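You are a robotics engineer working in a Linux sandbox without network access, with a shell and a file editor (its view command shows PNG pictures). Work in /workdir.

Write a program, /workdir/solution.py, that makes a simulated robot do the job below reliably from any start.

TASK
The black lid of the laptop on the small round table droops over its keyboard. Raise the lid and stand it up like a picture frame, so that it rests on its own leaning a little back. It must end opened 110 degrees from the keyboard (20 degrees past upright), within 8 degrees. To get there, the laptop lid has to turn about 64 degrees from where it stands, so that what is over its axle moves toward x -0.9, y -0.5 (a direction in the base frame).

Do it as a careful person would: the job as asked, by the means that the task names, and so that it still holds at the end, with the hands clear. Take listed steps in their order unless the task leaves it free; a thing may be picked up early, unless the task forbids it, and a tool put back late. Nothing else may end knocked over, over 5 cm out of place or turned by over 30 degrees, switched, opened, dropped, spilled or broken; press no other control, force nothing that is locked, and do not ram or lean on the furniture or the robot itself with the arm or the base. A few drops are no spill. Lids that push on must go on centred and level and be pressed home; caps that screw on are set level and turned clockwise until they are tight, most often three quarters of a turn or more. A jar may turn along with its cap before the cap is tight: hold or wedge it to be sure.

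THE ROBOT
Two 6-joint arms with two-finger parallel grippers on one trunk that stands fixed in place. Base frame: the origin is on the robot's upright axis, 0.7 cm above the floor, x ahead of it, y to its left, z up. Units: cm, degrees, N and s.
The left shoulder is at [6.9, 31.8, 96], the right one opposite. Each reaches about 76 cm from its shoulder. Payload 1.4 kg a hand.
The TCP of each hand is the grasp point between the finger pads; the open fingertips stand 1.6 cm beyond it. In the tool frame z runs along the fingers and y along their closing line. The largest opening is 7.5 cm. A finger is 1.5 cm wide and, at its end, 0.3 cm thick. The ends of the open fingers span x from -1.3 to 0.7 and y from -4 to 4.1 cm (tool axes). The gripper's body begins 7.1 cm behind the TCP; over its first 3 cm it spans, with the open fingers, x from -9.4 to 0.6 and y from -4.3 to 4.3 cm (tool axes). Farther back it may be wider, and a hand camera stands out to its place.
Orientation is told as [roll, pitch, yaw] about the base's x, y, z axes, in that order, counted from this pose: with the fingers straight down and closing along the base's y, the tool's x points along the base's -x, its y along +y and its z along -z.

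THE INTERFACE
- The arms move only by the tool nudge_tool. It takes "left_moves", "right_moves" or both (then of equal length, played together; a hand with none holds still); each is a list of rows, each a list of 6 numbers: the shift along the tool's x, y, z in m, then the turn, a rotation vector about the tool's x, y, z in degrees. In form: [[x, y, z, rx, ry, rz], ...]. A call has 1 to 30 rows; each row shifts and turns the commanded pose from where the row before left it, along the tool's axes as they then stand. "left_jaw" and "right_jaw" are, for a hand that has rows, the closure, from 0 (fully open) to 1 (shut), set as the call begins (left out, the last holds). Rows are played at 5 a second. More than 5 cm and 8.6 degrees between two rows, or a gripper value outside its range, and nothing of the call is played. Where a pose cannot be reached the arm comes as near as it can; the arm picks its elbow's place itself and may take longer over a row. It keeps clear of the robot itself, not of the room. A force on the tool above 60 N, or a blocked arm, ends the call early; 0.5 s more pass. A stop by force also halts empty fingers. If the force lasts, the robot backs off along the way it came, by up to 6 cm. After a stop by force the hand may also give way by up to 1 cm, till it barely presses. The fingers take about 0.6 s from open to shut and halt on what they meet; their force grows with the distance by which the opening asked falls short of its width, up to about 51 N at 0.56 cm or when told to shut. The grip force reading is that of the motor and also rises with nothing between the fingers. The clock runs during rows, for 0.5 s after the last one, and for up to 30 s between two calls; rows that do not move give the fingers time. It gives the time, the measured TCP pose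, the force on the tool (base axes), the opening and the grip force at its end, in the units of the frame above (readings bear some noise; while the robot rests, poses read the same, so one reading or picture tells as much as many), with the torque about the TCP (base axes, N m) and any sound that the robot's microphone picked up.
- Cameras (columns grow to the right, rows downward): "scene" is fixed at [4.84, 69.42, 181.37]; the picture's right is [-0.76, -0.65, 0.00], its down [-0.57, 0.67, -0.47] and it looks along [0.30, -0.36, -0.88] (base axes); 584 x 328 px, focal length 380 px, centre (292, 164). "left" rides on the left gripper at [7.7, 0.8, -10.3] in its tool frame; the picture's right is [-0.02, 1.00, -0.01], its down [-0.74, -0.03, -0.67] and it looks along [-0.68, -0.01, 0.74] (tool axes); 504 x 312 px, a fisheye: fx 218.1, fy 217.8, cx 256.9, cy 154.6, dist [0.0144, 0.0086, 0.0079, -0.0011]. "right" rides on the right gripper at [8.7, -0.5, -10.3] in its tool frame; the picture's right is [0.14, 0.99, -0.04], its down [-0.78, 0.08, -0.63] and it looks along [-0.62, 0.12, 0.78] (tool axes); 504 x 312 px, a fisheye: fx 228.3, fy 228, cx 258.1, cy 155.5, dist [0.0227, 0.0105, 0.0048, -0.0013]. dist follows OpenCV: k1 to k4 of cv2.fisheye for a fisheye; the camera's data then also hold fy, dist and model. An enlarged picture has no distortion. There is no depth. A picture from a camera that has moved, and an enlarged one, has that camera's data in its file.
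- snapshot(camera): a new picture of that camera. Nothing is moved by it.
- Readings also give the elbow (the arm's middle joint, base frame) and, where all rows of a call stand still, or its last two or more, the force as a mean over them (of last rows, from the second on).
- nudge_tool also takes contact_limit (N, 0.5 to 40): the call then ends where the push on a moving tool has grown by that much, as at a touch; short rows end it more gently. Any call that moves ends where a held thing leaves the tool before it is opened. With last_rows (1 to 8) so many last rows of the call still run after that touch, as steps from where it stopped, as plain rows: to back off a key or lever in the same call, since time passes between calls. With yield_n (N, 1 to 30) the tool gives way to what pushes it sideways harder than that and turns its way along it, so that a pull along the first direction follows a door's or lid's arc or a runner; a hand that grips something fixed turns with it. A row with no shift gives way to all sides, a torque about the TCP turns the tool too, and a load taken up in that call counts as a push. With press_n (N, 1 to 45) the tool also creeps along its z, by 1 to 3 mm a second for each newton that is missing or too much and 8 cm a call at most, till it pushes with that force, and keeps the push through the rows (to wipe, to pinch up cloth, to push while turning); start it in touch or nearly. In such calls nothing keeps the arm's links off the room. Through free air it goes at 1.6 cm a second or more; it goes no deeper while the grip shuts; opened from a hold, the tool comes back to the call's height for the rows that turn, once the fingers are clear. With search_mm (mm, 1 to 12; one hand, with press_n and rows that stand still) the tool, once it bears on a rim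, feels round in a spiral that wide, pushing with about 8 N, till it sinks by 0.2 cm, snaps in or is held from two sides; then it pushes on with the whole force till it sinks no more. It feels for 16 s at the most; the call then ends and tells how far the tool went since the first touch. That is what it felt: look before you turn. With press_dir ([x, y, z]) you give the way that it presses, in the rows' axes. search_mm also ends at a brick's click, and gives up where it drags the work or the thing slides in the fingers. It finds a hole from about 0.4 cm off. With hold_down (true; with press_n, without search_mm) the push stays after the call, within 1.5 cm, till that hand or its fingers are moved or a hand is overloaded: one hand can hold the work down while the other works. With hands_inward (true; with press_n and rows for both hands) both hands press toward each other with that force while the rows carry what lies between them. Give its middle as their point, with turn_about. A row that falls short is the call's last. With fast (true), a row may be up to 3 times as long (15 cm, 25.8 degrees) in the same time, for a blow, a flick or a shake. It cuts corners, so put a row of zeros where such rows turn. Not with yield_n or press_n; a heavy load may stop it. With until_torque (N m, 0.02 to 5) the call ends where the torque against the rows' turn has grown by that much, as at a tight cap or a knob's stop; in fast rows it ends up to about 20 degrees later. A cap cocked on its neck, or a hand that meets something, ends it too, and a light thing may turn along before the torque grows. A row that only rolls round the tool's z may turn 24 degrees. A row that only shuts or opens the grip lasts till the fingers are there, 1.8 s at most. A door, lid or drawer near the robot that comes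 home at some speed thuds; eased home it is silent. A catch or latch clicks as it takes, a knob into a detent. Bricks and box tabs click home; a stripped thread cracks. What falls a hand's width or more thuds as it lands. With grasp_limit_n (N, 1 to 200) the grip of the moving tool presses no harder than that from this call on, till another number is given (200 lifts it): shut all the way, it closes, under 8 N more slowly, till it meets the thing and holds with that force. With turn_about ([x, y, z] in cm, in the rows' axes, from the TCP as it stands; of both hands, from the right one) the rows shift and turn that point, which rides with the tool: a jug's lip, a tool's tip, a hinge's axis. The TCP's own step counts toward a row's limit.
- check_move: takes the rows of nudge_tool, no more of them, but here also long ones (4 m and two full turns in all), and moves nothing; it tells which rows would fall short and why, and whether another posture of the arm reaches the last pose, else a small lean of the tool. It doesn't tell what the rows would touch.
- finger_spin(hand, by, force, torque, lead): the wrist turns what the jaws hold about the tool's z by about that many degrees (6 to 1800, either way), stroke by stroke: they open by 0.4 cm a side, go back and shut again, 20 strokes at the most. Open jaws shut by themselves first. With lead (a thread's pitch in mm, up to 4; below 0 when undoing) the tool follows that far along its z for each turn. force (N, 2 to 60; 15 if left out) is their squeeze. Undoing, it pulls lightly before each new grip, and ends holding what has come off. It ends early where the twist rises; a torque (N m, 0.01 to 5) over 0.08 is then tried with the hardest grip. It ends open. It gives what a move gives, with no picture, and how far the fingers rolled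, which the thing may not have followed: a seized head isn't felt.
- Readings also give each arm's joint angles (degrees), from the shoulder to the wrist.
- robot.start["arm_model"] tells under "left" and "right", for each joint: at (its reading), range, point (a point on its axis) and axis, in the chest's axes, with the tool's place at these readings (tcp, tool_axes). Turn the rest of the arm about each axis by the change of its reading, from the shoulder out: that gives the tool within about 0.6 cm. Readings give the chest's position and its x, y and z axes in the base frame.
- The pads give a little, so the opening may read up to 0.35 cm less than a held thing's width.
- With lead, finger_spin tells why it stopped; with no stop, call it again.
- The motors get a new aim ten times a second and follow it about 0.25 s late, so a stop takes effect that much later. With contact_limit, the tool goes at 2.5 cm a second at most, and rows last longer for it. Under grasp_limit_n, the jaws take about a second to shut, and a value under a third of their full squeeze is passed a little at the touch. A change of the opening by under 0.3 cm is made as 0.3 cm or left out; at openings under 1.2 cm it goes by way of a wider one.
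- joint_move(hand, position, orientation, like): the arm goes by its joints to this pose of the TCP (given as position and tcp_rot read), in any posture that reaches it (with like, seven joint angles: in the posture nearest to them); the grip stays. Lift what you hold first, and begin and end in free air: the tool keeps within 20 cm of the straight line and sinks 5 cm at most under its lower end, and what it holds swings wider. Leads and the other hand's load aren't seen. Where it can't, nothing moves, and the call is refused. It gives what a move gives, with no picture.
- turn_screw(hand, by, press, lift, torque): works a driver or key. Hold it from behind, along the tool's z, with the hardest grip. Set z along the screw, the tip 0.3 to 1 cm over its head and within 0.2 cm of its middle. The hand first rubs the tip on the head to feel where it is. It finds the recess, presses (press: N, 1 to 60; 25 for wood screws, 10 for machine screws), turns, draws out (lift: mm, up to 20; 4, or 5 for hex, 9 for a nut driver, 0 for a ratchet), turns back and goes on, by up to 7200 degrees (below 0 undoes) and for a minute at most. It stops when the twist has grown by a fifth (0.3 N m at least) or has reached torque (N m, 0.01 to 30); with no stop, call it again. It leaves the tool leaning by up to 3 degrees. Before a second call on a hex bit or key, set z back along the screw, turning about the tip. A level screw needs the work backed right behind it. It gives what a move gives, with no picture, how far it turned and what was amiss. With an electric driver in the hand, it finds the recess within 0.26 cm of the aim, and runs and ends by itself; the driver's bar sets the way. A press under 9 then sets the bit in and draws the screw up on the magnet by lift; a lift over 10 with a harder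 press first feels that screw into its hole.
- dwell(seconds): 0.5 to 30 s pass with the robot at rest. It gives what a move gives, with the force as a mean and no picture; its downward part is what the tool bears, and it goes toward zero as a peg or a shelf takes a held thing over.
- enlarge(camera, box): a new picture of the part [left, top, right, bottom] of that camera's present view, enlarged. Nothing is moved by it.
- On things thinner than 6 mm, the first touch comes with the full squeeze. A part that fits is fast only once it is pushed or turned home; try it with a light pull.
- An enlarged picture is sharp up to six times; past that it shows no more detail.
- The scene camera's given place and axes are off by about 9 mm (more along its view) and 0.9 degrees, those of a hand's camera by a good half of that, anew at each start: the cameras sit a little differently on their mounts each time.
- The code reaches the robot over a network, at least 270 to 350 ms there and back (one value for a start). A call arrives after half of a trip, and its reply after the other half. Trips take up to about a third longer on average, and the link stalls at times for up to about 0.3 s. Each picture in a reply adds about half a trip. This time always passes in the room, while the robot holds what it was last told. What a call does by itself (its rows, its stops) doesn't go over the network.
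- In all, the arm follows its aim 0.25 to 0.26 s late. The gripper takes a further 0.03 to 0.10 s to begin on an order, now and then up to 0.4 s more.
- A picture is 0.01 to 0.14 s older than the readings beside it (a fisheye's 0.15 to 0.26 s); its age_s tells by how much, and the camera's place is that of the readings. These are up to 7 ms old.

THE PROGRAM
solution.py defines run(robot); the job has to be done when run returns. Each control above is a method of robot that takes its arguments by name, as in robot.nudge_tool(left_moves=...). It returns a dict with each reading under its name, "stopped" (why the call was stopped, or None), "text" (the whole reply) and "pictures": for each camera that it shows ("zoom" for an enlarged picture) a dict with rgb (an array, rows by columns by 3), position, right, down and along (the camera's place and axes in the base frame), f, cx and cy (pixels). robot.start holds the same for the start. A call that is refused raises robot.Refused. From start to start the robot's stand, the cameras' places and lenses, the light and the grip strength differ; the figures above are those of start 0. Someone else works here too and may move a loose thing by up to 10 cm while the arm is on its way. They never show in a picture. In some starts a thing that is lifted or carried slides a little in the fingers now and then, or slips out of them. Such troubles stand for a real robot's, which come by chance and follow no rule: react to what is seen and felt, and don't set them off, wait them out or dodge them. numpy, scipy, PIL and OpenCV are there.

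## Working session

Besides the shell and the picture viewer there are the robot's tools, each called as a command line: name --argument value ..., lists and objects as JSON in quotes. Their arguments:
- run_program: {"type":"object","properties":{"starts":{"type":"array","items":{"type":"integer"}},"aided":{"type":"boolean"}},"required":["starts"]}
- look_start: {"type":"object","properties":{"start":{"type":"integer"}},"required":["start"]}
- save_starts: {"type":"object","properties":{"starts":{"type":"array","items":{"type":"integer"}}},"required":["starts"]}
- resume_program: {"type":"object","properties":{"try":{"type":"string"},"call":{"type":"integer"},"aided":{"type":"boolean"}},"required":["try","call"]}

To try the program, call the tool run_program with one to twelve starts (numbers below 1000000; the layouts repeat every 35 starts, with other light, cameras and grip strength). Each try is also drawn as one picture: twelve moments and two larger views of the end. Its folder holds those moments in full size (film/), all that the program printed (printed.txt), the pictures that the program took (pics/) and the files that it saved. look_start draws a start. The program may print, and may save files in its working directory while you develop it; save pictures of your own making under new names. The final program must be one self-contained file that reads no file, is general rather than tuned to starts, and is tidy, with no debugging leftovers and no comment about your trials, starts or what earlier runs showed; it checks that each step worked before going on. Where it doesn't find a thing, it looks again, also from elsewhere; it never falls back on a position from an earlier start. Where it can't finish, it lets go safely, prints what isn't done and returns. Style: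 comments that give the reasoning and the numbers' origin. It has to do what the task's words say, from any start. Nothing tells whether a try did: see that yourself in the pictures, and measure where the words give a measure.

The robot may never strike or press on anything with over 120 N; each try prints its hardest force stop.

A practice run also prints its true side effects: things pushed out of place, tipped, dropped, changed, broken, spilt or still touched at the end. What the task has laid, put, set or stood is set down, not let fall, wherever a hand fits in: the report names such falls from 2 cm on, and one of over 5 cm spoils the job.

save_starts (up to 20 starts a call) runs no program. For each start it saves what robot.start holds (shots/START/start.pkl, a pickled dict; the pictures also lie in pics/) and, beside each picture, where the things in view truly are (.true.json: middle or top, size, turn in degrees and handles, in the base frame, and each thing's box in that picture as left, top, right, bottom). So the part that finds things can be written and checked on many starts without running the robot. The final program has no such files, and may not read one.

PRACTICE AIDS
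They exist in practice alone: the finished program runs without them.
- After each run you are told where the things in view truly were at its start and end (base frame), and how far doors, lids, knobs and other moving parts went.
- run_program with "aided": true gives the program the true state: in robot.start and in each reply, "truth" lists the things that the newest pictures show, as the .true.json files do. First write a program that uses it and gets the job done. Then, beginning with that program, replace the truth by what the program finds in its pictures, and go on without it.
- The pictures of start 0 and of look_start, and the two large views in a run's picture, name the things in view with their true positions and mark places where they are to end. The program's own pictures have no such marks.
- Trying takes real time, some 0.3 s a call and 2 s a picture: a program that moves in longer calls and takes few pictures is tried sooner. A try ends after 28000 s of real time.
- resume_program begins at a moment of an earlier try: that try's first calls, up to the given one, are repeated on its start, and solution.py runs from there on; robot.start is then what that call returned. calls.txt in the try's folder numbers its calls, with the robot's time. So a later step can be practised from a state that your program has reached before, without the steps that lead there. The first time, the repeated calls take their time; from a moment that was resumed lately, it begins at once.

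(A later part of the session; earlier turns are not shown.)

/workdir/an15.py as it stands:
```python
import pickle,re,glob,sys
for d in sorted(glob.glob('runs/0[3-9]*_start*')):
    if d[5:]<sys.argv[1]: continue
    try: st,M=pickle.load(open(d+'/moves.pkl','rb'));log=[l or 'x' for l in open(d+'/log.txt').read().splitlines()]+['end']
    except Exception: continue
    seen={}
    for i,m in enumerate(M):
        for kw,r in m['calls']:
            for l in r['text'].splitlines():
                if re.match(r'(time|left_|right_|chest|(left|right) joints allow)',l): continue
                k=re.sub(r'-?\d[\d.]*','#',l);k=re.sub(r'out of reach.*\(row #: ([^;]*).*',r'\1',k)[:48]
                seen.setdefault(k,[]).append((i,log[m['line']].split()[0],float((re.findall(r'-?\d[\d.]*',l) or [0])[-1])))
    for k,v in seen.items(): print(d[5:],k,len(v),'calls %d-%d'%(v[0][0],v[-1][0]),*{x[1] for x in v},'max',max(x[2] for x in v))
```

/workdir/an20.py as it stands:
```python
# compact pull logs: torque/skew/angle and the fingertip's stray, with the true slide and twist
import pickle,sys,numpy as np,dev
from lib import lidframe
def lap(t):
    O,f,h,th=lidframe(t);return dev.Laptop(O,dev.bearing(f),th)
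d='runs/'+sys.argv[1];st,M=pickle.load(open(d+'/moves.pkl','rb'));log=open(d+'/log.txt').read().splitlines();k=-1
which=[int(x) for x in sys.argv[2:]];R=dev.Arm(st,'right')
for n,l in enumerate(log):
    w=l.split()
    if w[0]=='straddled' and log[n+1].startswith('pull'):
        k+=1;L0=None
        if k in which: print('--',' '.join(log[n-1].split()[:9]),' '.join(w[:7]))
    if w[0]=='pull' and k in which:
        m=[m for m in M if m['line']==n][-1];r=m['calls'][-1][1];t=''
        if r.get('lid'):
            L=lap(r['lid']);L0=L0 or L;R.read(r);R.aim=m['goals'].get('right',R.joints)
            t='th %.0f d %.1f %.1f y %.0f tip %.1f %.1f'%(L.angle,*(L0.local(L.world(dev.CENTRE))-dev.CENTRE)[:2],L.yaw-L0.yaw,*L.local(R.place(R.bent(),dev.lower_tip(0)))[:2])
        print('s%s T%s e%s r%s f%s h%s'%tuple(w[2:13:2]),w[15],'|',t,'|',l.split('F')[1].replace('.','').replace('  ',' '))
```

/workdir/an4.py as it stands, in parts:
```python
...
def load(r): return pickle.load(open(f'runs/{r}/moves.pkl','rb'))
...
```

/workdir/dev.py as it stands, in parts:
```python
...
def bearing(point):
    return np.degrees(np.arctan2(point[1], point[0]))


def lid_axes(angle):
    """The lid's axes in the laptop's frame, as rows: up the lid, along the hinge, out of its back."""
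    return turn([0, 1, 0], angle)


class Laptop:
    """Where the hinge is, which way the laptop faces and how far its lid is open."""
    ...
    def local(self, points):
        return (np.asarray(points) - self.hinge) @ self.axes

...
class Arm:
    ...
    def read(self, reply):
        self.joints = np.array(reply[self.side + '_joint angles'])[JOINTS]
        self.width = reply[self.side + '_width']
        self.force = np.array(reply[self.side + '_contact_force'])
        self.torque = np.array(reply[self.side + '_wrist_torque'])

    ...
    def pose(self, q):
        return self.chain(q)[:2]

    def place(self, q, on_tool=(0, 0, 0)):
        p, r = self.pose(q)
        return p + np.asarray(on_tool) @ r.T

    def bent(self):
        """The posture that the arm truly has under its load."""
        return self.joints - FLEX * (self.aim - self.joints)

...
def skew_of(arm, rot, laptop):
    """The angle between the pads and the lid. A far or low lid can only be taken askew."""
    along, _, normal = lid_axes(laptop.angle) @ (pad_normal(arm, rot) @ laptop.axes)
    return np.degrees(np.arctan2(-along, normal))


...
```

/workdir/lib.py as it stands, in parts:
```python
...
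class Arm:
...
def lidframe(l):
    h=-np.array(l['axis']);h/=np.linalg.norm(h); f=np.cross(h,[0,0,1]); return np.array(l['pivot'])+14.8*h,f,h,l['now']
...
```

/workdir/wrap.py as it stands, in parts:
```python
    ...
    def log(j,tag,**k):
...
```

run_program --starts '[105,110,112,113,114,124,115,116,117,118,121,122]' --aided true

```text
start 105: the program ran to its end; ended at 313 s after 173 calls; force stops 0; side effects: none; picture: runs/062_start105/film.png
truly, at the start (base frame, cm): laptop lid middle [54.3, 36.7, 83.3], turned to 46.4 degrees (shut 0.0, open 130.0); parts carton middle [35.3, 61.0, 78.2], turned 170.0 degrees; parts box lid middle [34.1, 50.2, 78.0], turned 127.0 degrees; small parts box middle [34.1, 50.2, 75.7], turned 127.0 degrees; water bottle middle [49.2, 60.5, 86.9], turned 95.0 degrees; bottle cap middle [49.2, 60.5, 101.8], turned 95.0 degrees; small screwdriver middle [23.1, 29.1, 74.0], turned -65.0 degrees; supplies carton middle [66.2, -37.1, 60.9], turned 131.0 degrees
truly, at the end (base frame, cm): laptop lid middle [41.5, 28.7, 84.9], turned to 113.0 degrees (shut 0.0, open 130.0); bottle cap middle [49.2, 60.5, 101.8], turned 95.0 degrees; laptop cable plug middle [61.1, 22.1, 74.1], turned -150.0 degrees; adapter lead middle [64.5, 16.8, 73.6]; laptop middle [55.7, 36.8, 74.1], turned -150.0 degrees; usb cable middle [73.3, 28.7, 72.0]; usb adapter middle [68.5, 14.4, 69.3], turned 27.0 degrees; parts box lid middle [34.1, 50.2, 78.0], turned 127.0 degrees; usb plug middle [72.2, 45.1, 73.7], turned 160.0 degrees; water bottle middle [49.2, 60.5, 86.9], turned 95.0 degrees; laptop power key middle [42.6, 43.5, 74.9], slid to -0.0 (shut 0.0, open 0.1)
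truly, parts that move: laptop lid turns from 0 (shut) to 130 (open) degrees: 46.4 at the start, 45.7 to 113.4 on the way, 113 at the end; laptop power key slides from 0 (shut) to 1 (open) mm: -0 at the start, -0 to -0 on the way, -0 at the end
Done: the lid stands at 113 degrees.
T8 46(0 0)0|L+0 46(-4 0)-4|L+1 c[-2 -2 0]46(-12 0)-4|L+1 c[-4 -3 0]46(-17 1)-4|Pc[-6 -4 0]-8 113(-16 1)-4|G 113(-3 -1)1| err 1.4 0.5 0.7 0.7 5.8 sh 0.69 cable at 20 end 0.1 -6.7 -1.9 plug 2.3 -6.6 32

start 110: the program ran to its end; ended at 351 s after 193 calls; force stops 0; side effects: none; picture: runs/062_start110/film.png
truly, at the start (base frame, cm): laptop lid middle [58.7, 5.0, 84.9], turned to 51.5 degrees (shut 0.0, open 130.0); parts carton middle [47.8, 35.6, 78.8], turned 116.0 degrees; parts box lid middle [51.5, 26.9, 79.0], turned 126.0 degrees; small parts box middle [51.5, 26.9, 76.8], turned 126.0 degrees; small screwdriver middle [26.5, 17.1, 75.1], turned -46.0 degrees; water bottle middle [67.0, 28.9, 88.0], turned 143.0 degrees; adapter lead middle [60.7, -16.6, 74.6]; small screwdriver middle [31.8, 4.7, 75.1], turned 44.0 degrees; bottle cap middle [67.0, 28.9, 102.8], turned 143.0 degrees; laptop cable plug middle [59.5, -10.6, 75.2], turned 175.0 degrees; usb adapter middle [65.5, -19.0, 71.4], turned 16.0 degrees; laptop middle [63.6, 4.6, 75.1], turned 175.0 degrees; supplies carton middle [28.4, -63.0, 62.0], turned 98.0 degrees
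truly, at the end (base frame, cm): laptop lid middle [45.4, 6.6, 86.3], turned to 109.1 degrees (shut 0.0, open 130.0); adapter lead middle [59.3, -15.4, 75.1]; laptop cable plug middle [58.2, -9.0, 75.2], turned 179.0 degrees; bottle cap middle [67.0, 28.9, 102.8], turned 143.0 degrees; usb adapter middle [63.2, -20.0, 72.3], turned 27.0 degrees; usb cable middle [76.2, -7.1, 73.2]; laptop middle [61.0, 6.4, 75.1], turned 179.0 degrees; parts box lid middle [51.5, 26.9, 79.0], turned 126.0 degrees; usb plug middle [80.4, 11.4, 74.8], turned 127.0 degrees; water bottle middle [67.0, 28.9, 88.0], turned 143.0 degrees
truly, parts that move: laptop lid turns from 0 (shut) to 130 (open) degrees: 51.5 at the start, 51.2 to 109.1 on the way, 109.1 at the end; laptop power key slides from 0 (shut) to 1 (open) mm: -0 at the start, -0 to -0 on the way, -0 at the end
Done: the lid stands at 109 degrees.
T39 52(0 0)0|W 58(1 -1)-4^5|c[3 -3 -2]D-2 57(-11 -3)14|Pc[2 -3 -2]-1 109(-12 -3)20|G 109(-3 2)5| err 0.7 0.5 0.3 1.0 0.4 sh 0.67 cable at 22 end 2.7 -3.6 -1.5 plug -0.1 -0.9 22

start 112: the program ran to its end; ended at 208 s after 123 calls; force stops 0; side effects: none; picture: runs/062_start112/film.png
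truly, at the start (base frame, cm): laptop lid middle [54.4, 40.1, 84.6], turned to 46.4 degrees (shut 0.0, open 130.0); parts carton middle [29.3, 61.7, 79.8], turned 145.0 degrees; parts box lid middle [34.8, 53.8, 79.4], turned 125.0 degrees; small parts box middle [34.8, 53.8, 77.1], turned 125.0 degrees; water bottle middle [46.7, 64.6, 88.3], turned -176.0 degrees; bottle cap middle [46.7, 64.6, 103.1], turned -176.0 degrees; small screwdriver middle [22.8, 32.6, 75.4], turned -34.0 degrees; supplies carton middle [65.7, -33.7, 62.3], turned 131.0 degrees
truly, at the end (base frame, cm): laptop lid middle [43.7, 34.4, 86.4], turned to 111.8 degrees (shut 0.0, open 130.0); laptop cable plug middle [62.8, 27.0, 75.5], turned -152.0 degrees; adapter lead middle [67.2, 22.7, 75.0]; bottle cap middle [46.7, 64.6, 103.1], turned -176.0 degrees; usb adapter middle [72.6, 23.3, 71.8], turned 54.0 degrees; usb cable middle [70.4, 39.3, 75.1]; laptop middle [57.9, 41.9, 75.5], turned -152.0 degrees; parts box lid middle [34.8, 53.8, 79.4], turned 125.0 degrees; water bottle middle [46.7, 64.6, 88.3], turned -176.0 degrees; small screwdriver middle [32.7, 16.1, 75.4], turned 73.0 degrees; laptop power key middle [45.1, 49.1, 76.3], slid to -0.0 (shut 0.0, open 0.1)
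truly, parts that move: laptop lid turns from 0 (shut) to 130 (open) degrees: 46.4 at the start, 46.4 to 111.8 on the way, 111.8 at the end; laptop power key slides from 0 (shut) to 1 (open) mm: -0 at the start, -0 to -0 on the way, -0 at the end
Done: the lid stands at 112 degrees.
T1 46(0 0)0|L+0 56(0 0)-1|H 76(0 0)-1|H 97(0 0)-1|H 112(0 0)-1| err 0.4 0.6 0.0 0.8 0.3 sh 0.57 cable at 21 end -0.1 -0.2 0.0

start 113: the program ran to its end; ended at 453 s after 244 calls; force stops 0; side effects: none; picture: runs/062_start113/film.png
truly, at the start (base frame, cm): laptop lid middle [62.9, -11.0, 85.1], turned to 50.5 degrees (shut 0.0, open 130.0); laptop cable plug middle [60.7, -26.5, 75.5], turned 164.0 degrees; adapter lead middle [60.8, -32.6, 75.0]; small screwdriver middle [39.6, -6.1, 75.4], turned 140.0 degrees; parts carton middle [62.7, 21.1, 79.6], turned 75.0 degrees; parts box lid middle [60.1, 11.9, 79.4], turned 77.0 degrees; small parts box middle [60.1, 11.9, 77.1], turned 77.0 degrees; small screwdriver middle [34.8, 1.3, 75.4], turned -67.0 degrees; laptop middle [67.5, -12.3, 75.5], turned 164.0 degrees; water bottle middle [75.0, 11.0, 88.3], turned 54.0 degrees; usb cable middle [77.4, -24.0, 74.4]; bottle cap middle [75.0, 11.0, 103.1], turned 54.0 degrees
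truly, at the end (base frame, cm): laptop lid middle [47.9, -7.6, 86.2], turned to 114.5 degrees (shut 0.0, open 130.0); adapter lead middle [57.5, -32.1, 75.2]; laptop cable plug middle [58.1, -25.7, 75.5], turned 167.0 degrees; bottle cap middle [75.0, 11.0, 103.1], turned 54.0 degrees; usb cable middle [74.3, -27.6, 73.5]; usb adapter middle [59.8, -36.7, 71.4], turned -7.0 degrees; laptop middle [64.1, -11.2, 75.5], turned 167.0 degrees; usb plug middle [83.8, -10.5, 75.1], turned 114.0 degrees; parts box lid middle [60.1, 11.9, 79.4], turned 77.0 degrees; water bottle middle [75.0, 11.0, 88.3], turned 54.0 degrees; laptop power key middle [59.0, 2.6, 76.3], slid to -0.0 (shut 0.0, open 0.1)
truly, parts that move: laptop lid turns from 0 (shut) to 130 (open) degrees: 50.5 at the start, 50.2 to 114.5 on the way, 114.5 at the end; laptop power key slides from 0 (shut) to 1 (open) mm: -0 at the start, -0 to -0 on the way, -0 at the end
Done: the lid stands at 115 degrees.
T17 50(0 0)0|W 64(0 0)0|D+2 64(-6 -1)2|Pc[-1 -2 0]-4 67(-7 -1)4|c[-1 -2 0]D-4 67(-12 -2)4|Pc[-4 -4 0]-3 114(-11 -3)6|G 114(-4 0)4| err 1.1 0.4 1.2 0.8 0.9 sh 0.65 cable at 24 end -2.0 -4.3 -0.9 plug -0.1 -1.5 2

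start 114: the program ran to its end; ended at 445 s after 246 calls; force stops 0; side effects: none; picture: runs/062_start114/film.png
truly, at the start (base frame, cm): laptop lid middle [51.5, 39.7, 86.0], turned to 64.4 degrees (shut 0.0, open 130.0); parts carton middle [32.9, 65.9, 78.8], turned 93.0 degrees; parts box lid middle [35.8, 55.4, 78.8], turned 122.0 degrees; small parts box middle [35.8, 55.4, 76.6], turned 122.0 degrees; water bottle middle [43.4, 62.5, 87.8], turned 131.0 degrees; bottle cap middle [43.4, 62.5, 102.6], turned 131.0 degrees; supplies carton middle [65.2, -32.8, 61.8], turned 131.0 degrees; small screwdriver middle [22.6, 30.7, 74.8], turned -13.0 degrees; small screwdriver middle [26.5, 25.9, 74.8], turned 169.0 degrees
truly, at the end (base frame, cm): laptop lid middle [41.8, 34.1, 86.2], turned to 107.2 degrees (shut 0.0, open 130.0); bottle cap middle [43.4, 62.5, 102.6], turned 131.0 degrees; adapter lead middle [64.6, 22.6, 74.8]; laptop cable plug middle [60.8, 27.7, 75.0], turned -148.0 degrees; usb adapter middle [69.3, 19.9, 71.1], turned 41.0 degrees; usb cable middle [72.6, 35.8, 73.1]; laptop middle [54.8, 42.2, 74.9], turned -148.0 degrees; water bottle middle [43.4, 62.5, 87.8], turned 131.0 degrees; parts box lid middle [35.8, 55.4, 78.8], turned 122.0 degrees
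truly, parts that move: laptop lid turns from 0 (shut) to 130 (open) degrees: 64.4 at the start, 64.4 to 108.1 on the way, 107.2 at the end; laptop power key slides from 0 (shut) to 1 (open) mm: -0 at the start, -0 to -0 on the way, -0 at the end
Done: the lid stands at 108 degrees.
T49 64(0 0)0|L+0 L-6 c[1 -1 -1]64(-4 -1)-4^8|L+5 c[0 -2 -1]64(-8 0)1|L-6 c[-1 -2 -1]65(-11 -1)-4|L+5 c[-3 -3 0]65(-15 0)2|L-6 c[-4 -3 0]65(-19 -1)-3|Pc[-6 -4 0]-8 108(-19 -1)-3|G 107(-3 1)4| err 0.3 0.6 1.7 0.6 1.3 sh 0.66 cable at 21 end 0.5 -4.2 -1.6

start 124: the program ran to its end; ended at 373 s after 212 calls; force stops 0; side effects: none; picture: runs/062_start124/film.png
truly, at the start (base frame, cm): laptop lid middle [57.7, 36.9, 84.6], turned to 46.8 degrees (shut 0.0, open 130.0); parts carton middle [31.5, 57.4, 79.2], turned 143.0 degrees; parts box lid middle [39.3, 51.3, 79.3], turned 141.0 degrees; water bottle middle [51.2, 57.3, 88.2], turned 123.0 degrees; bottle cap middle [51.2, 57.3, 103.1], turned 123.0 degrees; supplies carton middle [68.7, -37.0, 62.2], turned 131.0 degrees; small screwdriver middle [22.8, 25.4, 75.3], turned 15.0 degrees
truly, at the end (base frame, cm): laptop lid middle [45.2, 29.9, 86.7], turned to 106.5 degrees (shut 0.0, open 130.0); bottle cap middle [51.2, 57.3, 103.1], turned 123.0 degrees; laptop cable plug middle [64.0, 23.3, 75.4], turned -148.0 degrees; adapter lead middle [67.9, 18.2, 75.2]; usb adapter middle [72.5, 15.2, 71.5], turned 41.0 degrees; laptop middle [58.1, 37.9, 75.4], turned -148.0 degrees; usb cable middle [76.9, 29.1, 73.5]; water bottle middle [51.2, 57.3, 88.2], turned 123.0 degrees; parts box lid middle [39.3, 51.3, 79.3], turned 141.0 degrees; usb plug middle [74.8, 45.0, 75.0], turned 168.0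 degrees; small screwdriver middle [34.3, 16.7, 75.3], turned -179.0 degrees; laptop power key middle [44.8, 44.1, 76.2], slid to -0.0 (shut 0.0, open 0.1); small parts box middle [39.3, 51.3, 77.0], turned 141.0 degrees; parts carton middle [31.5, 57.4, 79.2], turned 143.0 degrees
truly, parts that move: laptop lid turns from 0 (shut) to 130 (open) degrees: 46.8 at the start, 40.8 to 114.7 on the way, 106.5 at the end; laptop power key slides from 0 (shut) to 1 (open) mm: -0 at the start, -0 to -0 on the way, -0 at the end
Done: the lid stands at 107 degrees.
T1 47(0 0)0|L+0 42(-5 0)0|L-0 c[-2 -3 0]43(-13 -1)0|L+0 c[-5 -5 0]45(-18 -1)1|L-0 c[-7 -7 0]47(-20 -2)1|Pc[-8 -8 -1]-8 109(-20 -2)1|G 106(-4 1)5| err 1.0 0.4 1.0 0.6 1.0 sh 0.69 cable at 23 end -1.9 -7.0 -1.4 plug -1.2 -3.7 48

start 115: the program ran to its end; ended at 211 s after 110 calls; force stops 0; side effects: none; picture: runs/062_start115/film.png
truly, at the start (base frame, cm): laptop lid middle [63.5, 1.9, 84.4], turned to 50.9 degrees (shut 0.0, open 130.0); parts carton middle [53.9, 34.1, 78.6], turned 126.0 degrees; parts box lid middle [56.4, 24.5, 78.6], turned 101.0 degrees; small parts box middle [56.4, 24.5, 76.3], turned 101.0 degrees; small screwdriver middle [31.6, 15.4, 74.5], turned -86.0 degrees; adapter lead middle [65.2, -19.7, 74.2]; small screwdriver middle [38.2, 3.6, 74.5], turned 146.0 degrees; water bottle middle [72.3, 26.3, 87.5], turned 123.0 degrees; bottle cap middle [72.3, 26.3, 102.3], turned 123.0 degrees; laptop middle [68.3, 1.4, 74.6], turned 174.0 degrees
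truly, at the end (base frame, cm): laptop lid middle [53.1, 3.1, 85.5], turned to 112.7 degrees (shut 0.0, open 130.0); bottle cap middle [72.3, 26.3, 102.3], turned 123.0 degrees; laptop cable plug middle [65.0, -13.8, 74.7], turned 173.0 degrees; adapter lead middle [65.8, -19.8, 74.0]; usb cable middle [80.7, -7.8, 73.7]; laptop middle [69.3, 1.2, 74.6], turned 173.0 degrees; usb adapter middle [69.7, -22.2, 70.0], turned 7.0 degrees; parts box lid middle [56.4, 24.5, 78.6], turned 101.0 degrees; water bottle middle [72.3, 26.3, 87.5], turned 123.0 degrees; laptop power key middle [62.8, 14.4, 75.5], slid to -0.0 (shut 0.0, open 0.1)
truly, parts that move: laptop lid turns from 0 (shut) to 130 (open) degrees: 50.9 at the start, 50.6 to 112.7 on the way, 112.7 at the end; laptop power key slides from 0 (shut) to 1 (open) mm: -0 at the start, -0 to -0 on the way, -0 at the end
Done: the lid stands at 113 degrees.
T15 51(0 0)0|W 67(0 0)0|P-8 113(1 0)-1| err 0.8 0.3 0.2 0.5 0.8 sh 0.78 cable at 24 end 0.7 -0.5 -0.4

start 116: the program ran to its end; ended at 207 s after 114 calls; force stops 0; side effects: none; picture: runs/062_start116/film.png
truly, at the start (base frame, cm): laptop lid middle [63.9, -3.4, 84.4], turned to 45.7 degrees (shut 0.0, open 130.0); parts carton middle [55.0, 29.8, 78.9], turned 55.0 degrees; parts box lid middle [58.9, 20.5, 79.2], turned 106.0 degrees; small parts box middle [58.9, 20.5, 76.9], turned 106.0 degrees; adapter lead middle [61.3, -24.8, 74.9]; small screwdriver middle [34.3, 7.3, 75.3], turned -111.0 degrees; laptop cable plug middle [61.2, -18.8, 75.3], turned 165.0 degrees; small screwdriver middle [34.2, -6.1, 75.3], turned 101.0 degrees; water bottle middle [76.8, 16.6, 88.1], turned 136.0 degrees; laptop middle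 [67.7, -4.5, 75.3], turned 165.0 degrees; bottle cap middle [76.8, 16.6, 103.0], turned 136.0 degrees; usb cable middle [76.6, -14.4, 74.8]
truly, at the end (base frame, cm): laptop lid middle [52.2, -0.3, 86.3], turned to 111.6 degrees (shut 0.0, open 130.0); bottle cap middle [76.8, 16.6, 103.0], turned 136.0 degrees; adapter lead middle [61.3, -24.8, 74.9]; laptop cable plug middle [61.2, -18.8, 75.3], turned 165.0 degrees; usb cable middle [76.6, -14.4, 74.8]; usb adapter middle [65.6, -28.1, 71.6], turned 8.0 degrees; laptop middle [67.8, -4.5, 75.3], turned 165.0 degrees; parts box lid middle [58.9, 20.5, 79.2], turned 106.0 degrees; water bottle middle [76.8, 16.6, 88.1], turned 136.0 degrees; laptop power key middle [63.2, 9.5, 76.1], slid to -0.0 (shut 0.0, open 0.1)
truly, parts that move: laptop lid turns from 0 (shut) to 130 (open) degrees: 45.7 at the start, 45.3 to 111.6 on the way, 111.6 at the end; laptop power key slides from 0 (shut) to 1 (open) mm: -0 at the start, -0 to -0 on the way, -0 at the end
Done: the lid stands at 112 degrees.
T16 46(0 0)0|W 70(0 0)0|P-7 112(0 0)0| err 0.1 0.2 0.4 0.4 0.3 sh 0.69 cable at 23 end 0.0 0.0 0.0

start 117: the program ran to its end; ended at 314 s after 172 calls; force stops 0; side effects: none; picture: runs/062_start117/film.png
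truly, at the start (base frame, cm): laptop lid middle [63.2, -3.7, 85.3], turned to 62.1 degrees (shut 0.0, open 130.0); parts carton middle [60.1, 29.1, 78.1], turned 84.0 degrees; parts box lid middle [58.9, 18.2, 78.3], turned 109.0 degrees; small screwdriver middle [33.4, 11.7, 74.3], turned -48.0 degrees; small parts box middle [58.9, 18.2, 76.0], turned 109.0 degrees; adapter lead middle [65.4, -25.7, 74.0]; small screwdriver middle [39.8, -2.2, 74.3], turned 116.0 degrees; laptop cable plug middle [64.7, -19.7, 74.4], turned 170.0 degrees; water bottle middle [70.2, 20.7, 87.2], turned 85.0 degrees; bottle cap middle [70.2, 20.7, 102.1], turned 85.0 degrees; laptop middle [69.8, -4.8, 74.4], turned 170.0 degrees
truly, at the end (base frame, cm): laptop lid middle [55.4, -1.3, 85.0], turned to 116.0 degrees (shut 0.0, open 130.0); bottle cap middle [70.2, 20.7, 102.1], turned 85.0 degrees; laptop cable plug middle [65.9, -19.5, 74.4], turned 167.0 degrees; adapter lead middle [66.2, -25.6, 73.9]; usb cable middle [80.6, -15.5, 73.5]; laptop middle [71.8, -5.0, 74.4], turned 167.0 degrees; usb adapter middle [70.0, -28.5, 69.9], turned 8.0 degrees; water bottle middle [70.2, 20.7, 87.2], turned 85.0 degrees; parts box lid middle [58.9, 18.2, 78.3], turned 109.0 degrees; small parts box middle [58.9, 18.2, 76.0], turned 109.0 degrees; laptop power key middle [66.7, 8.8, 75.2], slid to -0.0 (shut 0.0, open 0.1)
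truly, parts that move: laptop lid turns from 0 (shut) to 130 (open) degrees: 62.1 at the start, 61.9 to 119.2 on the way, 116 at the end; laptop power key slides from 0 (shut) to 1 (open) mm: -0 at the start, -0 to -0 on the way, -0 at the end
Done: the lid stands at 116 degrees.
T41 62(0 0)0|W 69(0 0)0|P-8 118(1 0)1|Pc[1 0 0]-8 116(2 0)-3| err 0.5 0.5 0.8 1.2 0.3 sh 0.76 cable at 23 end 1.1 -0.7 -0.5

start 118: the program ran to its end; ended at 215 s after 105 calls; force stops 0; side effects: none; picture: runs/062_start118/film.png
truly, at the start (base frame, cm): laptop lid middle [60.2, 0.1, 84.8], turned to 60.0 degrees (shut 0.0, open 130.0); parts carton middle [54.8, 32.0, 78.4], turned 108.0 degrees; parts box lid middle [54.7, 22.8, 78.0], turned 103.0 degrees; small parts box middle [54.7, 22.8, 75.8], turned 103.0 degrees; small screwdriver middle [29.1, 13.0, 74.1], turned -37.0 degrees; adapter lead middle [62.5, -21.8, 73.7]; water bottle middle [70.2, 20.5, 87.0], turned 47.0 degrees; small screwdriver middle [33.7, 1.0, 74.1], turned 66.0 degrees; bottle cap middle [70.2, 20.5, 101.8], turned 47.0 degrees; laptop middle [66.4, -0.8, 74.1], turned 172.0 degrees; usb cable middle [77.0, -10.6, 73.4]
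truly, at the end (base frame, cm): laptop lid middle [50.6, 1.5, 85.1], turned to 111.1 degrees (shut 0.0, open 130.0); bottle cap middle [70.2, 20.5, 101.8], turned 47.0 degrees; laptop cable plug middle [61.7, -15.7, 74.2], turned 172.0 degrees; adapter lead middle [62.6, -21.8, 73.7]; usb cable middle [76.9, -10.6, 73.4]; usb adapter middle [67.0, -24.5, 70.2], turned 13.0 degrees; laptop middle [66.5, -0.8, 74.1], turned 172.0 degrees; water bottle middle [70.2, 20.5, 87.0], turned 47.0 degrees; parts box lid middle [54.7, 22.8, 78.0], turned 103.0 degrees
truly, parts that move: laptop lid turns from 0 (shut) to 130 (open) degrees: 60 at the start, 59.7 to 111.1 on the way, 111.1 at the end
Done: the lid stands at 112 degrees.
T14 60(0 0)0|W 66(0 0)0|P-8 111(0 0)0| err 0.8 0.5 0.1 0.3 0.5 sh 0.78 cable at 23 end -0.1 -0.0 0.0

start 121: the program ran to its end; ended at 306 s after 158 calls; force stops 0; side effects: none; picture: runs/062_start121/film.png
truly, at the start (base frame, cm): laptop lid middle [63.4, -2.0, 84.5], turned to 61.0 degrees (shut 0.0, open 130.0); parts carton middle [55.9, 29.8, 78.0], turned 131.0 degrees; parts box lid middle [58.1, 19.6, 77.7], turned 104.0 degrees; small parts box middle [58.1, 19.6, 75.4], turned 104.0 degrees; small screwdriver middle [38.1, 11.0, 73.7], turned -33.0 degrees; small screwdriver middle [38.0, -2.8, 73.7], turned 144.0 degrees; adapter lead middle [65.8, -23.9, 73.3]; laptop power key middle [63.7, 10.4, 74.6], slid to -0.0 (shut 0.0, open 0.1); usb adapter middle [70.4, -26.6, 70.1], turned 14.0 degrees; water bottle middle [75.8, 18.2, 86.6], turned 66.0 degrees; bottle cap middle [75.8, 18.2, 101.5], turned 66.0 degrees; usb cable middle [76.7, -14.4, 73.7]; laptop middle [69.8, -2.9,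 73.8], turned 171.0 degrees
truly, at the end (base frame, cm): laptop lid middle [53.3, -0.5, 84.4], turned to 115.1 degrees (shut 0.0, open 130.0); bottle cap middle [75.8, 18.2, 101.5], turned 66.0 degrees; laptop cable plug middle [65.0, -17.9, 73.8], turned 172.0 degrees; adapter lead middle [65.8, -23.9, 73.3]; usb cable middle [76.7, -14.4, 73.7]; usb adapter middle [70.4, -26.6, 70.1], turned 14.0 degrees; laptop middle [69.8, -2.9, 73.8], turned 172.0 degrees; parts box lid middle [58.1, 19.6, 77.7], turned 104.0 degrees; usb plug middle [83.8, -1.7, 73.5], turned 81.0 degrees; water bottle middle [75.8, 18.2, 86.6], turned 66.0 degrees; laptop power key middle [63.7, 10.4, 74.6], slid to -0.0 (shut 0.0, open 0.1); small parts box middle [58.1, 19.6, 75.4], turned 104.0 degrees; parts carton middle [55.9, 29.8, 78.0], turned 131.0 degrees
truly, parts that move: laptop lid turns from 0 (shut) to 130 (open) degrees: 61 at the start, 60.7 to 118.5 on the way, 115.1 at the end; laptop power key slides from 0 (shut) to 1 (open) mm: -0 at the start, -0 to -0 on the way, -0 at the end
Done: the lid stands at 115 degrees.
T30 61(0 0)0|W 66(0 0)0|P-8 118(0 0)0|P-8 115(0 0)0| err 0.5 0.3 1.2 0.6 0.5 sh 0.77 cable at 20 end 0.0 0.0 0.0 plug 0.0 0.0 0

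start 122: the program ran to its end; ended at 214 s after 111 calls; force stops 0; side effects: none; picture: runs/062_start122/film.png
truly, at the start (base frame, cm): laptop lid middle [58.9, -7.8, 85.1], turned to 49.2 degrees (shut 0.0, open 130.0); parts carton middle [55.0, 25.4, 79.4], turned 112.0 degrees; parts box lid middle [53.9, 15.6, 79.5], turned 97.0 degrees; adapter lead middle [57.7, -29.4, 75.2]; laptop cable plug middle [57.3, -23.4, 75.6], turned 167.0 degrees; small parts box middle [53.9, 15.6, 77.2], turned 97.0 degrees; small screwdriver middle [26.3, -8.4, 75.5], turned 33.0 degrees; small screwdriver middle [28.2, 6.2, 75.5], turned -68.0 degrees; usb cable middle [68.8, -21.3, 75.6]; laptop middle [63.3, -8.8, 75.6], turned 167.0 degrees; water bottle middle [70.9, 12.7, 88.4], turned 102.0 degrees; bottle cap middle [70.9, 12.7, 103.3], turned 102.0 degrees
truly, at the end (base frame, cm): laptop lid middle [47.8, -5.3, 86.6], turned to 110.5 degrees (shut 0.0, open 130.0); bottle cap middle [70.9, 12.7, 103.3], turned 102.0 degrees; laptop cable plug middle [57.3, -23.4, 75.6], turned 167.0 degrees; adapter lead middle [57.7, -29.4, 75.2]; usb cable middle [69.6, -21.4, 75.6]; usb adapter middle [62.0, -32.6, 72.0], turned 10.0 degrees; laptop middle [63.3, -8.8, 75.6], turned 167.0 degrees; usb plug middle [79.2, -11.2, 75.2], turned 84.0 degrees; parts box lid middle [53.9, 15.6, 79.5], turned 97.0 degrees; water bottle middle [70.9, 12.7, 88.4], turned 102.0 degrees
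truly, parts that move: laptop lid turns from 0 (shut) to 130 (open) degrees: 49.2 at the start, 48.8 to 110.5 on the way, 110.5 at the end
Done: the lid stands at 111 degrees.
T9 49(0 0)0|W 67(0 0)0c[1 0 0]|P-4 110(0 0)0| err 0.3 0.6 0.2 0.3 0.4 sh 0.76 cable at 20 end 0.8 0.1 0.0 plug 0.0 0.0 0
```

```bash
cd /workdir; cp -r src src_v7; for r in 117 121; do python an20.py 062_start$r 0 | cut -d'|' -f1,2 | cut -c1-70 | sed -n '1,2p;$p'; python an20.py 062_start$r 0 | cut -d'|' -f1,2 | cut -c1-62| tail -4 | head -3; python an20.py 062_start$r 1 | cut -d'|' -f1,2 | cut -c1-62 | awk 'NR<3||NR%2==0'; grep ease runs/062_start$r/log.txt | cut -c1-18 | tr '\n' ' '; echo; done; python an23.py 062 | head -1; python an15.py 062
```

```text
-- seated st 0 f 144 h -114 z 12 straddled skew 68 est 72 r 242
s63 T0 e73 r246 f-0 h-1 w7.5 | th 69 d -0.0 -0.0 y 0 tip 14.3 -10.9 
s15 T44 e114 r248 f1 h-3 w0.8 | th 113 d -0.0 -0.0 y 0 tip 14.4 -11.1 
s24 T41 e99 r253 f0 h-3 w1.7 | th 96 d -0.0 -0.0 y 0 tip 14.4 
s21 T43 e102 r253 f1 h-3 w1.5 | th 100 d -0.0 -0.0 y 0 tip 14.
s17 T43 e105 r253 f1 h-3 w1.4 | th 102 d -0.0 -0.0 y 0 tip 14.
-- seated st 0 f 139 h -123 z 11 straddled skew 4 est 118 r 20
s5 T0 e117 r188 f-1 h0 w4.0 | th 119 d 0.0 -0.0 y 0 tip 13.8 -
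s6 T9 e117 r195 f-0 h-1 w0.6 | th 119 d 0.1 -0.1 y -1 tip 13.7
s6 T19 e117 r194 f0 h-1 w0.6 | th 119 d 0.1 -0.1 y -1 tip 13.6
s7 T29 e118 r194 f-1 h0 w0.5 | th 119 d 0.1 -0.0 y -1 tip 13.8
s7 T40 e117 r193 f0 h-1 w0.5 | th 119 d 0.1 0.1 y -1 tip 13.7 
s8 T49 e116 r193 f-2 h-1 w0.5 | th 117 d 0.5 0.2 y -2 tip 13.8
s10 T56 e114 r192 f-3 h-2 w0.5 | th 117 d 0.9 0.3 y -3 tip 13.
s11 T64 e113 r191 f-5 h-2 w0.5 | th 116 d 1.4 0.3 y -4 tip 13.
s11 T65 e113 r190 f-4 h-3 w0.5 | th 116 d 1.4 0.3 y -4 tip 13.
s11 T65 e113 r190 f-5 h-2 w0.5 | th 116 d 1.4 0.3 y -4 tip 13.
s11 T65 e113 r191 f-4 h-2 w0.5 | th 116 d 1.4 0.3 y -4 tip 13.
s11 T65 e113 r191 f-4 h-3 w0.5 | th 116 d 1.4 0.3 y -4 tip 13.
s11 T65 e113 r190 f-4 h-2 w0.5 | th 116 d 1.4 0.3 y -4 tip 13.
s11 T65 e113 r190 f-4 h-2 w0.5 | th 116 d 1.4 0.3 y -4 tip 13.
s11 T65 e113 r190 f-4 h-2 w0.5 | th 116 d 1.4 0.3 y -4 tip 13.
ease est 116 w0.5  ease est 114 w0.6  ease est 113 w0.5  ease est 114 w0.5  
-- seated st 0 f 144 h -121 z 11 straddled skew 70 est 69 r 243
s64 T0 e71 r245 f0 h-0 w7.5 | th 65 d 0.0 0.0 y 0 tip 15.0 -12.0 
s13 T38 e118 r247 f2 h-0 w0.5 | th 118 d 0.0 0.0 y 0 tip 15.2 -12.0 
s25 T40 e97 r256 f1 h0 w1.9 | th 94 d 0.0 0.0 y 0 tip 15.1 -11
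s22 T41 e100 r253 f2 h0 w1.7 | th 97 d 0.0 0.0 y 0 tip 15.1 -1
s18 T41 e105 r255 f1 h0 w1.3 | th 103 d 0.0 0.0 y 0 tip 15.1 -
-- seated st 0 f 144 h -123 z 12 straddled skew 3 est 117 r 21
s3 T0 e113 r220 f1 h-2 w2.5 | th 118 d 0.0 0.0 y 0 tip 14.5 -1
s5 T6 e115 r206 f0 h-2 w0.6 | th 117 d 0.0 0.0 y 0 tip 14.5 -1
s5 T16 e115 r206 f-0 h-2 w0.6 | th 117 d 0.0 0.0 y 0 tip 14.6 
s6 T26 e115 r205 f-1 h-2 w0.5 | th 117 d 0.0 0.0 y 0 tip 14.6 
s7 T37 e115 r205 f-0 h-3 w0.5 | th 117 d 0.0 0.0 y 0 tip 14.6 
s7 T47 e115 r204 f0 h-3 w0.5 | th 116 d 0.0 0.0 y 0 tip 14.6 -
s7 T57 e115 r205 f-0 h-3 w0.5 | th 116 d 0.0 0.0 y 0 tip 14.6 
s8 T65 e115 r205 f0 h-3 w0.5 | th 115 d 0.0 0.0 y 0 tip 14.6 -
ease est 118 w0.5  ease est 117 w0.5  ease est 114 w0.5  ease est 114 w0.5  
062105 e111 T0 r205 f1 h-4 o-4 112>113>113 | 062110 e118 T44 r222 f-14 h2 o-2 109>109>109 | 062112 e112 T0 r218 f0 h0 o3 112>112>112 | 062113 e111 T7 r215 f19 h-4 o0 114>114>114 | 062114 e111 T54 r221 f-0 h-0 o-1 108>108>108 | 062115 e111 T18 r234 f8 h-3 o2 111>113>113 | 062116 e112 T11 r241 f1 h-0 o1 111>111>112 | 062117 e114 T44 r248 f1 h-3 o3 113>118>118 | 062117 e113 T65 r190 f-4 h-3 o0 116>116>116 | 062118 e111 T12 r229 f1 h0 o1 109>111>111 | 062121 e118 T38 r247 f2 h-0 o3 118>118>118 | 062121 e114 T65 r204 f0 h-3 o-1 115>115>115 | 062122 e111 T1 r218 f-0 h-0 o0 110>110>110 | 062124 e111 T0 r220 f-0 h1 o2 109>109>109 | 
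```

```bash
cd /workdir; cat > an26.py <<'EOF'
import pickle,sys,numpy as np,dev
from lib import lidframe
S=lambda v:' '.join('%.0f'%x for x in v)
for run in sys.argv[2:]:
    d='runs/'+run;st,M=pickle.load(open(d+'/moves.pkl','rb'));log=open(d+'/log.txt').read().splitlines();A=dev.Arm(st,'left')
    e=next(n for n,l in enumerate(log) if l.startswith('ease') and float(l.split()[2])>100);print(run)
    for m in M:
        if e-int(sys.argv[1])<=m['line']<=e+1:
            kw,r=m['calls'][-1];A.read(r);A.aim=m['goals']['left'];O,f,h,th=lidframe(r['lid']);L=dev.Laptop(O,dev.bearing(f),th)
            tip=lambda q:(L.local(A.place(q,dev.FINGERTIP))@dev.lid_axes(th).T)[::2].round(1)
            print('%.0f'%th,'g%.0f w%.1f'%(kw['grasp_limit_n'],A.width),'n',len(kw['left_moves']),'aim',S(A.aim[1:4]),'j',S(A.joints[1:4]),'skew %.0f'%dev.skew_of(A,A.pose(A.bent())[1],L),tip(A.bent()))
EOF
python an26.py 6 062_start117 062_start121 055_start113
```

```text
062_start117
91 g43 w2.2 n 3 aim 72 28 65 j 64 22 51 skew 41 [21.   0.1]
94 g44 w1.9 n 2 aim 72 28 67 j 64 22 54 skew 36 [21.1  0.1]
96 g45 w1.7 n 3 aim 71 31 68 j 63 24 54 skew 34 [21.1  0.2]
100 g46 w1.5 n 2 aim 70 34 68 j 61 27 55 skew 29 [21.2  0.2]
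102 g52 w1.4 n 2 aim 69 38 67 j 59 31 54 skew 27 [21.1  0.3]
113 g57 w0.8 n 2 aim 68 40 67 j 58 34 60 skew 10 [20.6  0.5]
118 g57 w0.5 n 8 aim 66 33 60 j 60 27 66 skew 2 [21.1  0.3]
118 g36 w0.6 n 3 aim 69 27 62 j 63 22 67 skew 3 [21.1  0.2]
062_start121
88 g43 w2.4 n 2 aim 73 29 65 j 64 25 51 skew 44 [20.9 -0.2]
90 g44 w2.1 n 2 aim 73 29 67 j 64 24 54 skew 40 [20.9 -0.1]
94 g45 w1.9 n 2 aim 73 31 68 j 63 25 56 skew 36 [20.9 -0.2]
97 g46 w1.7 n 3 aim 72 34 68 j 61 29 56 skew 31 [20.6 -0.1]
103 g50 w1.3 n 2 aim 69 37 66 j 59 33 58 skew 23 [20.7 -0.1]
118 g60 w0.5 n 2 aim 67 42 63 j 57 39 63 skew 0 [19.9  0.4]
118 g59 w0.5 n 8 aim 66 31 60 j 60 31 69 skew -0 [20.2  0.2]
118 g33 w0.5 n 2 aim 69 27 63 j 62 26 71 skew -0 [20.3  0.1]
055_start113
88 g40 w3.0 n 3 aim 56 40 62 j 53 39 62 skew 27 [17.5 -0.9]
90 g41 w2.8 n 2 aim 55 43 62 j 52 41 61 skew 26 [17.4 -0.9]
92 g42 w2.6 n 2 aim 53 46 61 j 50 44 60 skew 24 [17.4 -0.9]
98 g47 w1.9 n 2 aim 52 49 61 j 49 47 62 skew 17 [17.5 -0.5]
111 g57 w0.6 n 3 aim 51 51 60 j 48 49 64 skew -0 [17.3  0. ]
115 g45 w0.6 n 4 aim 47 58 56 j 45 57 58 skew -0 [17.3  0.1]
117 g27 w0.6 n 2 aim 45 63 54 j 44 61 56 skew -0 [17.1  0.2]
118 g11 w0.8 n 2 aim 43 67 52 j 42 65 52 skew 2 [17.1 -0.1]
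```

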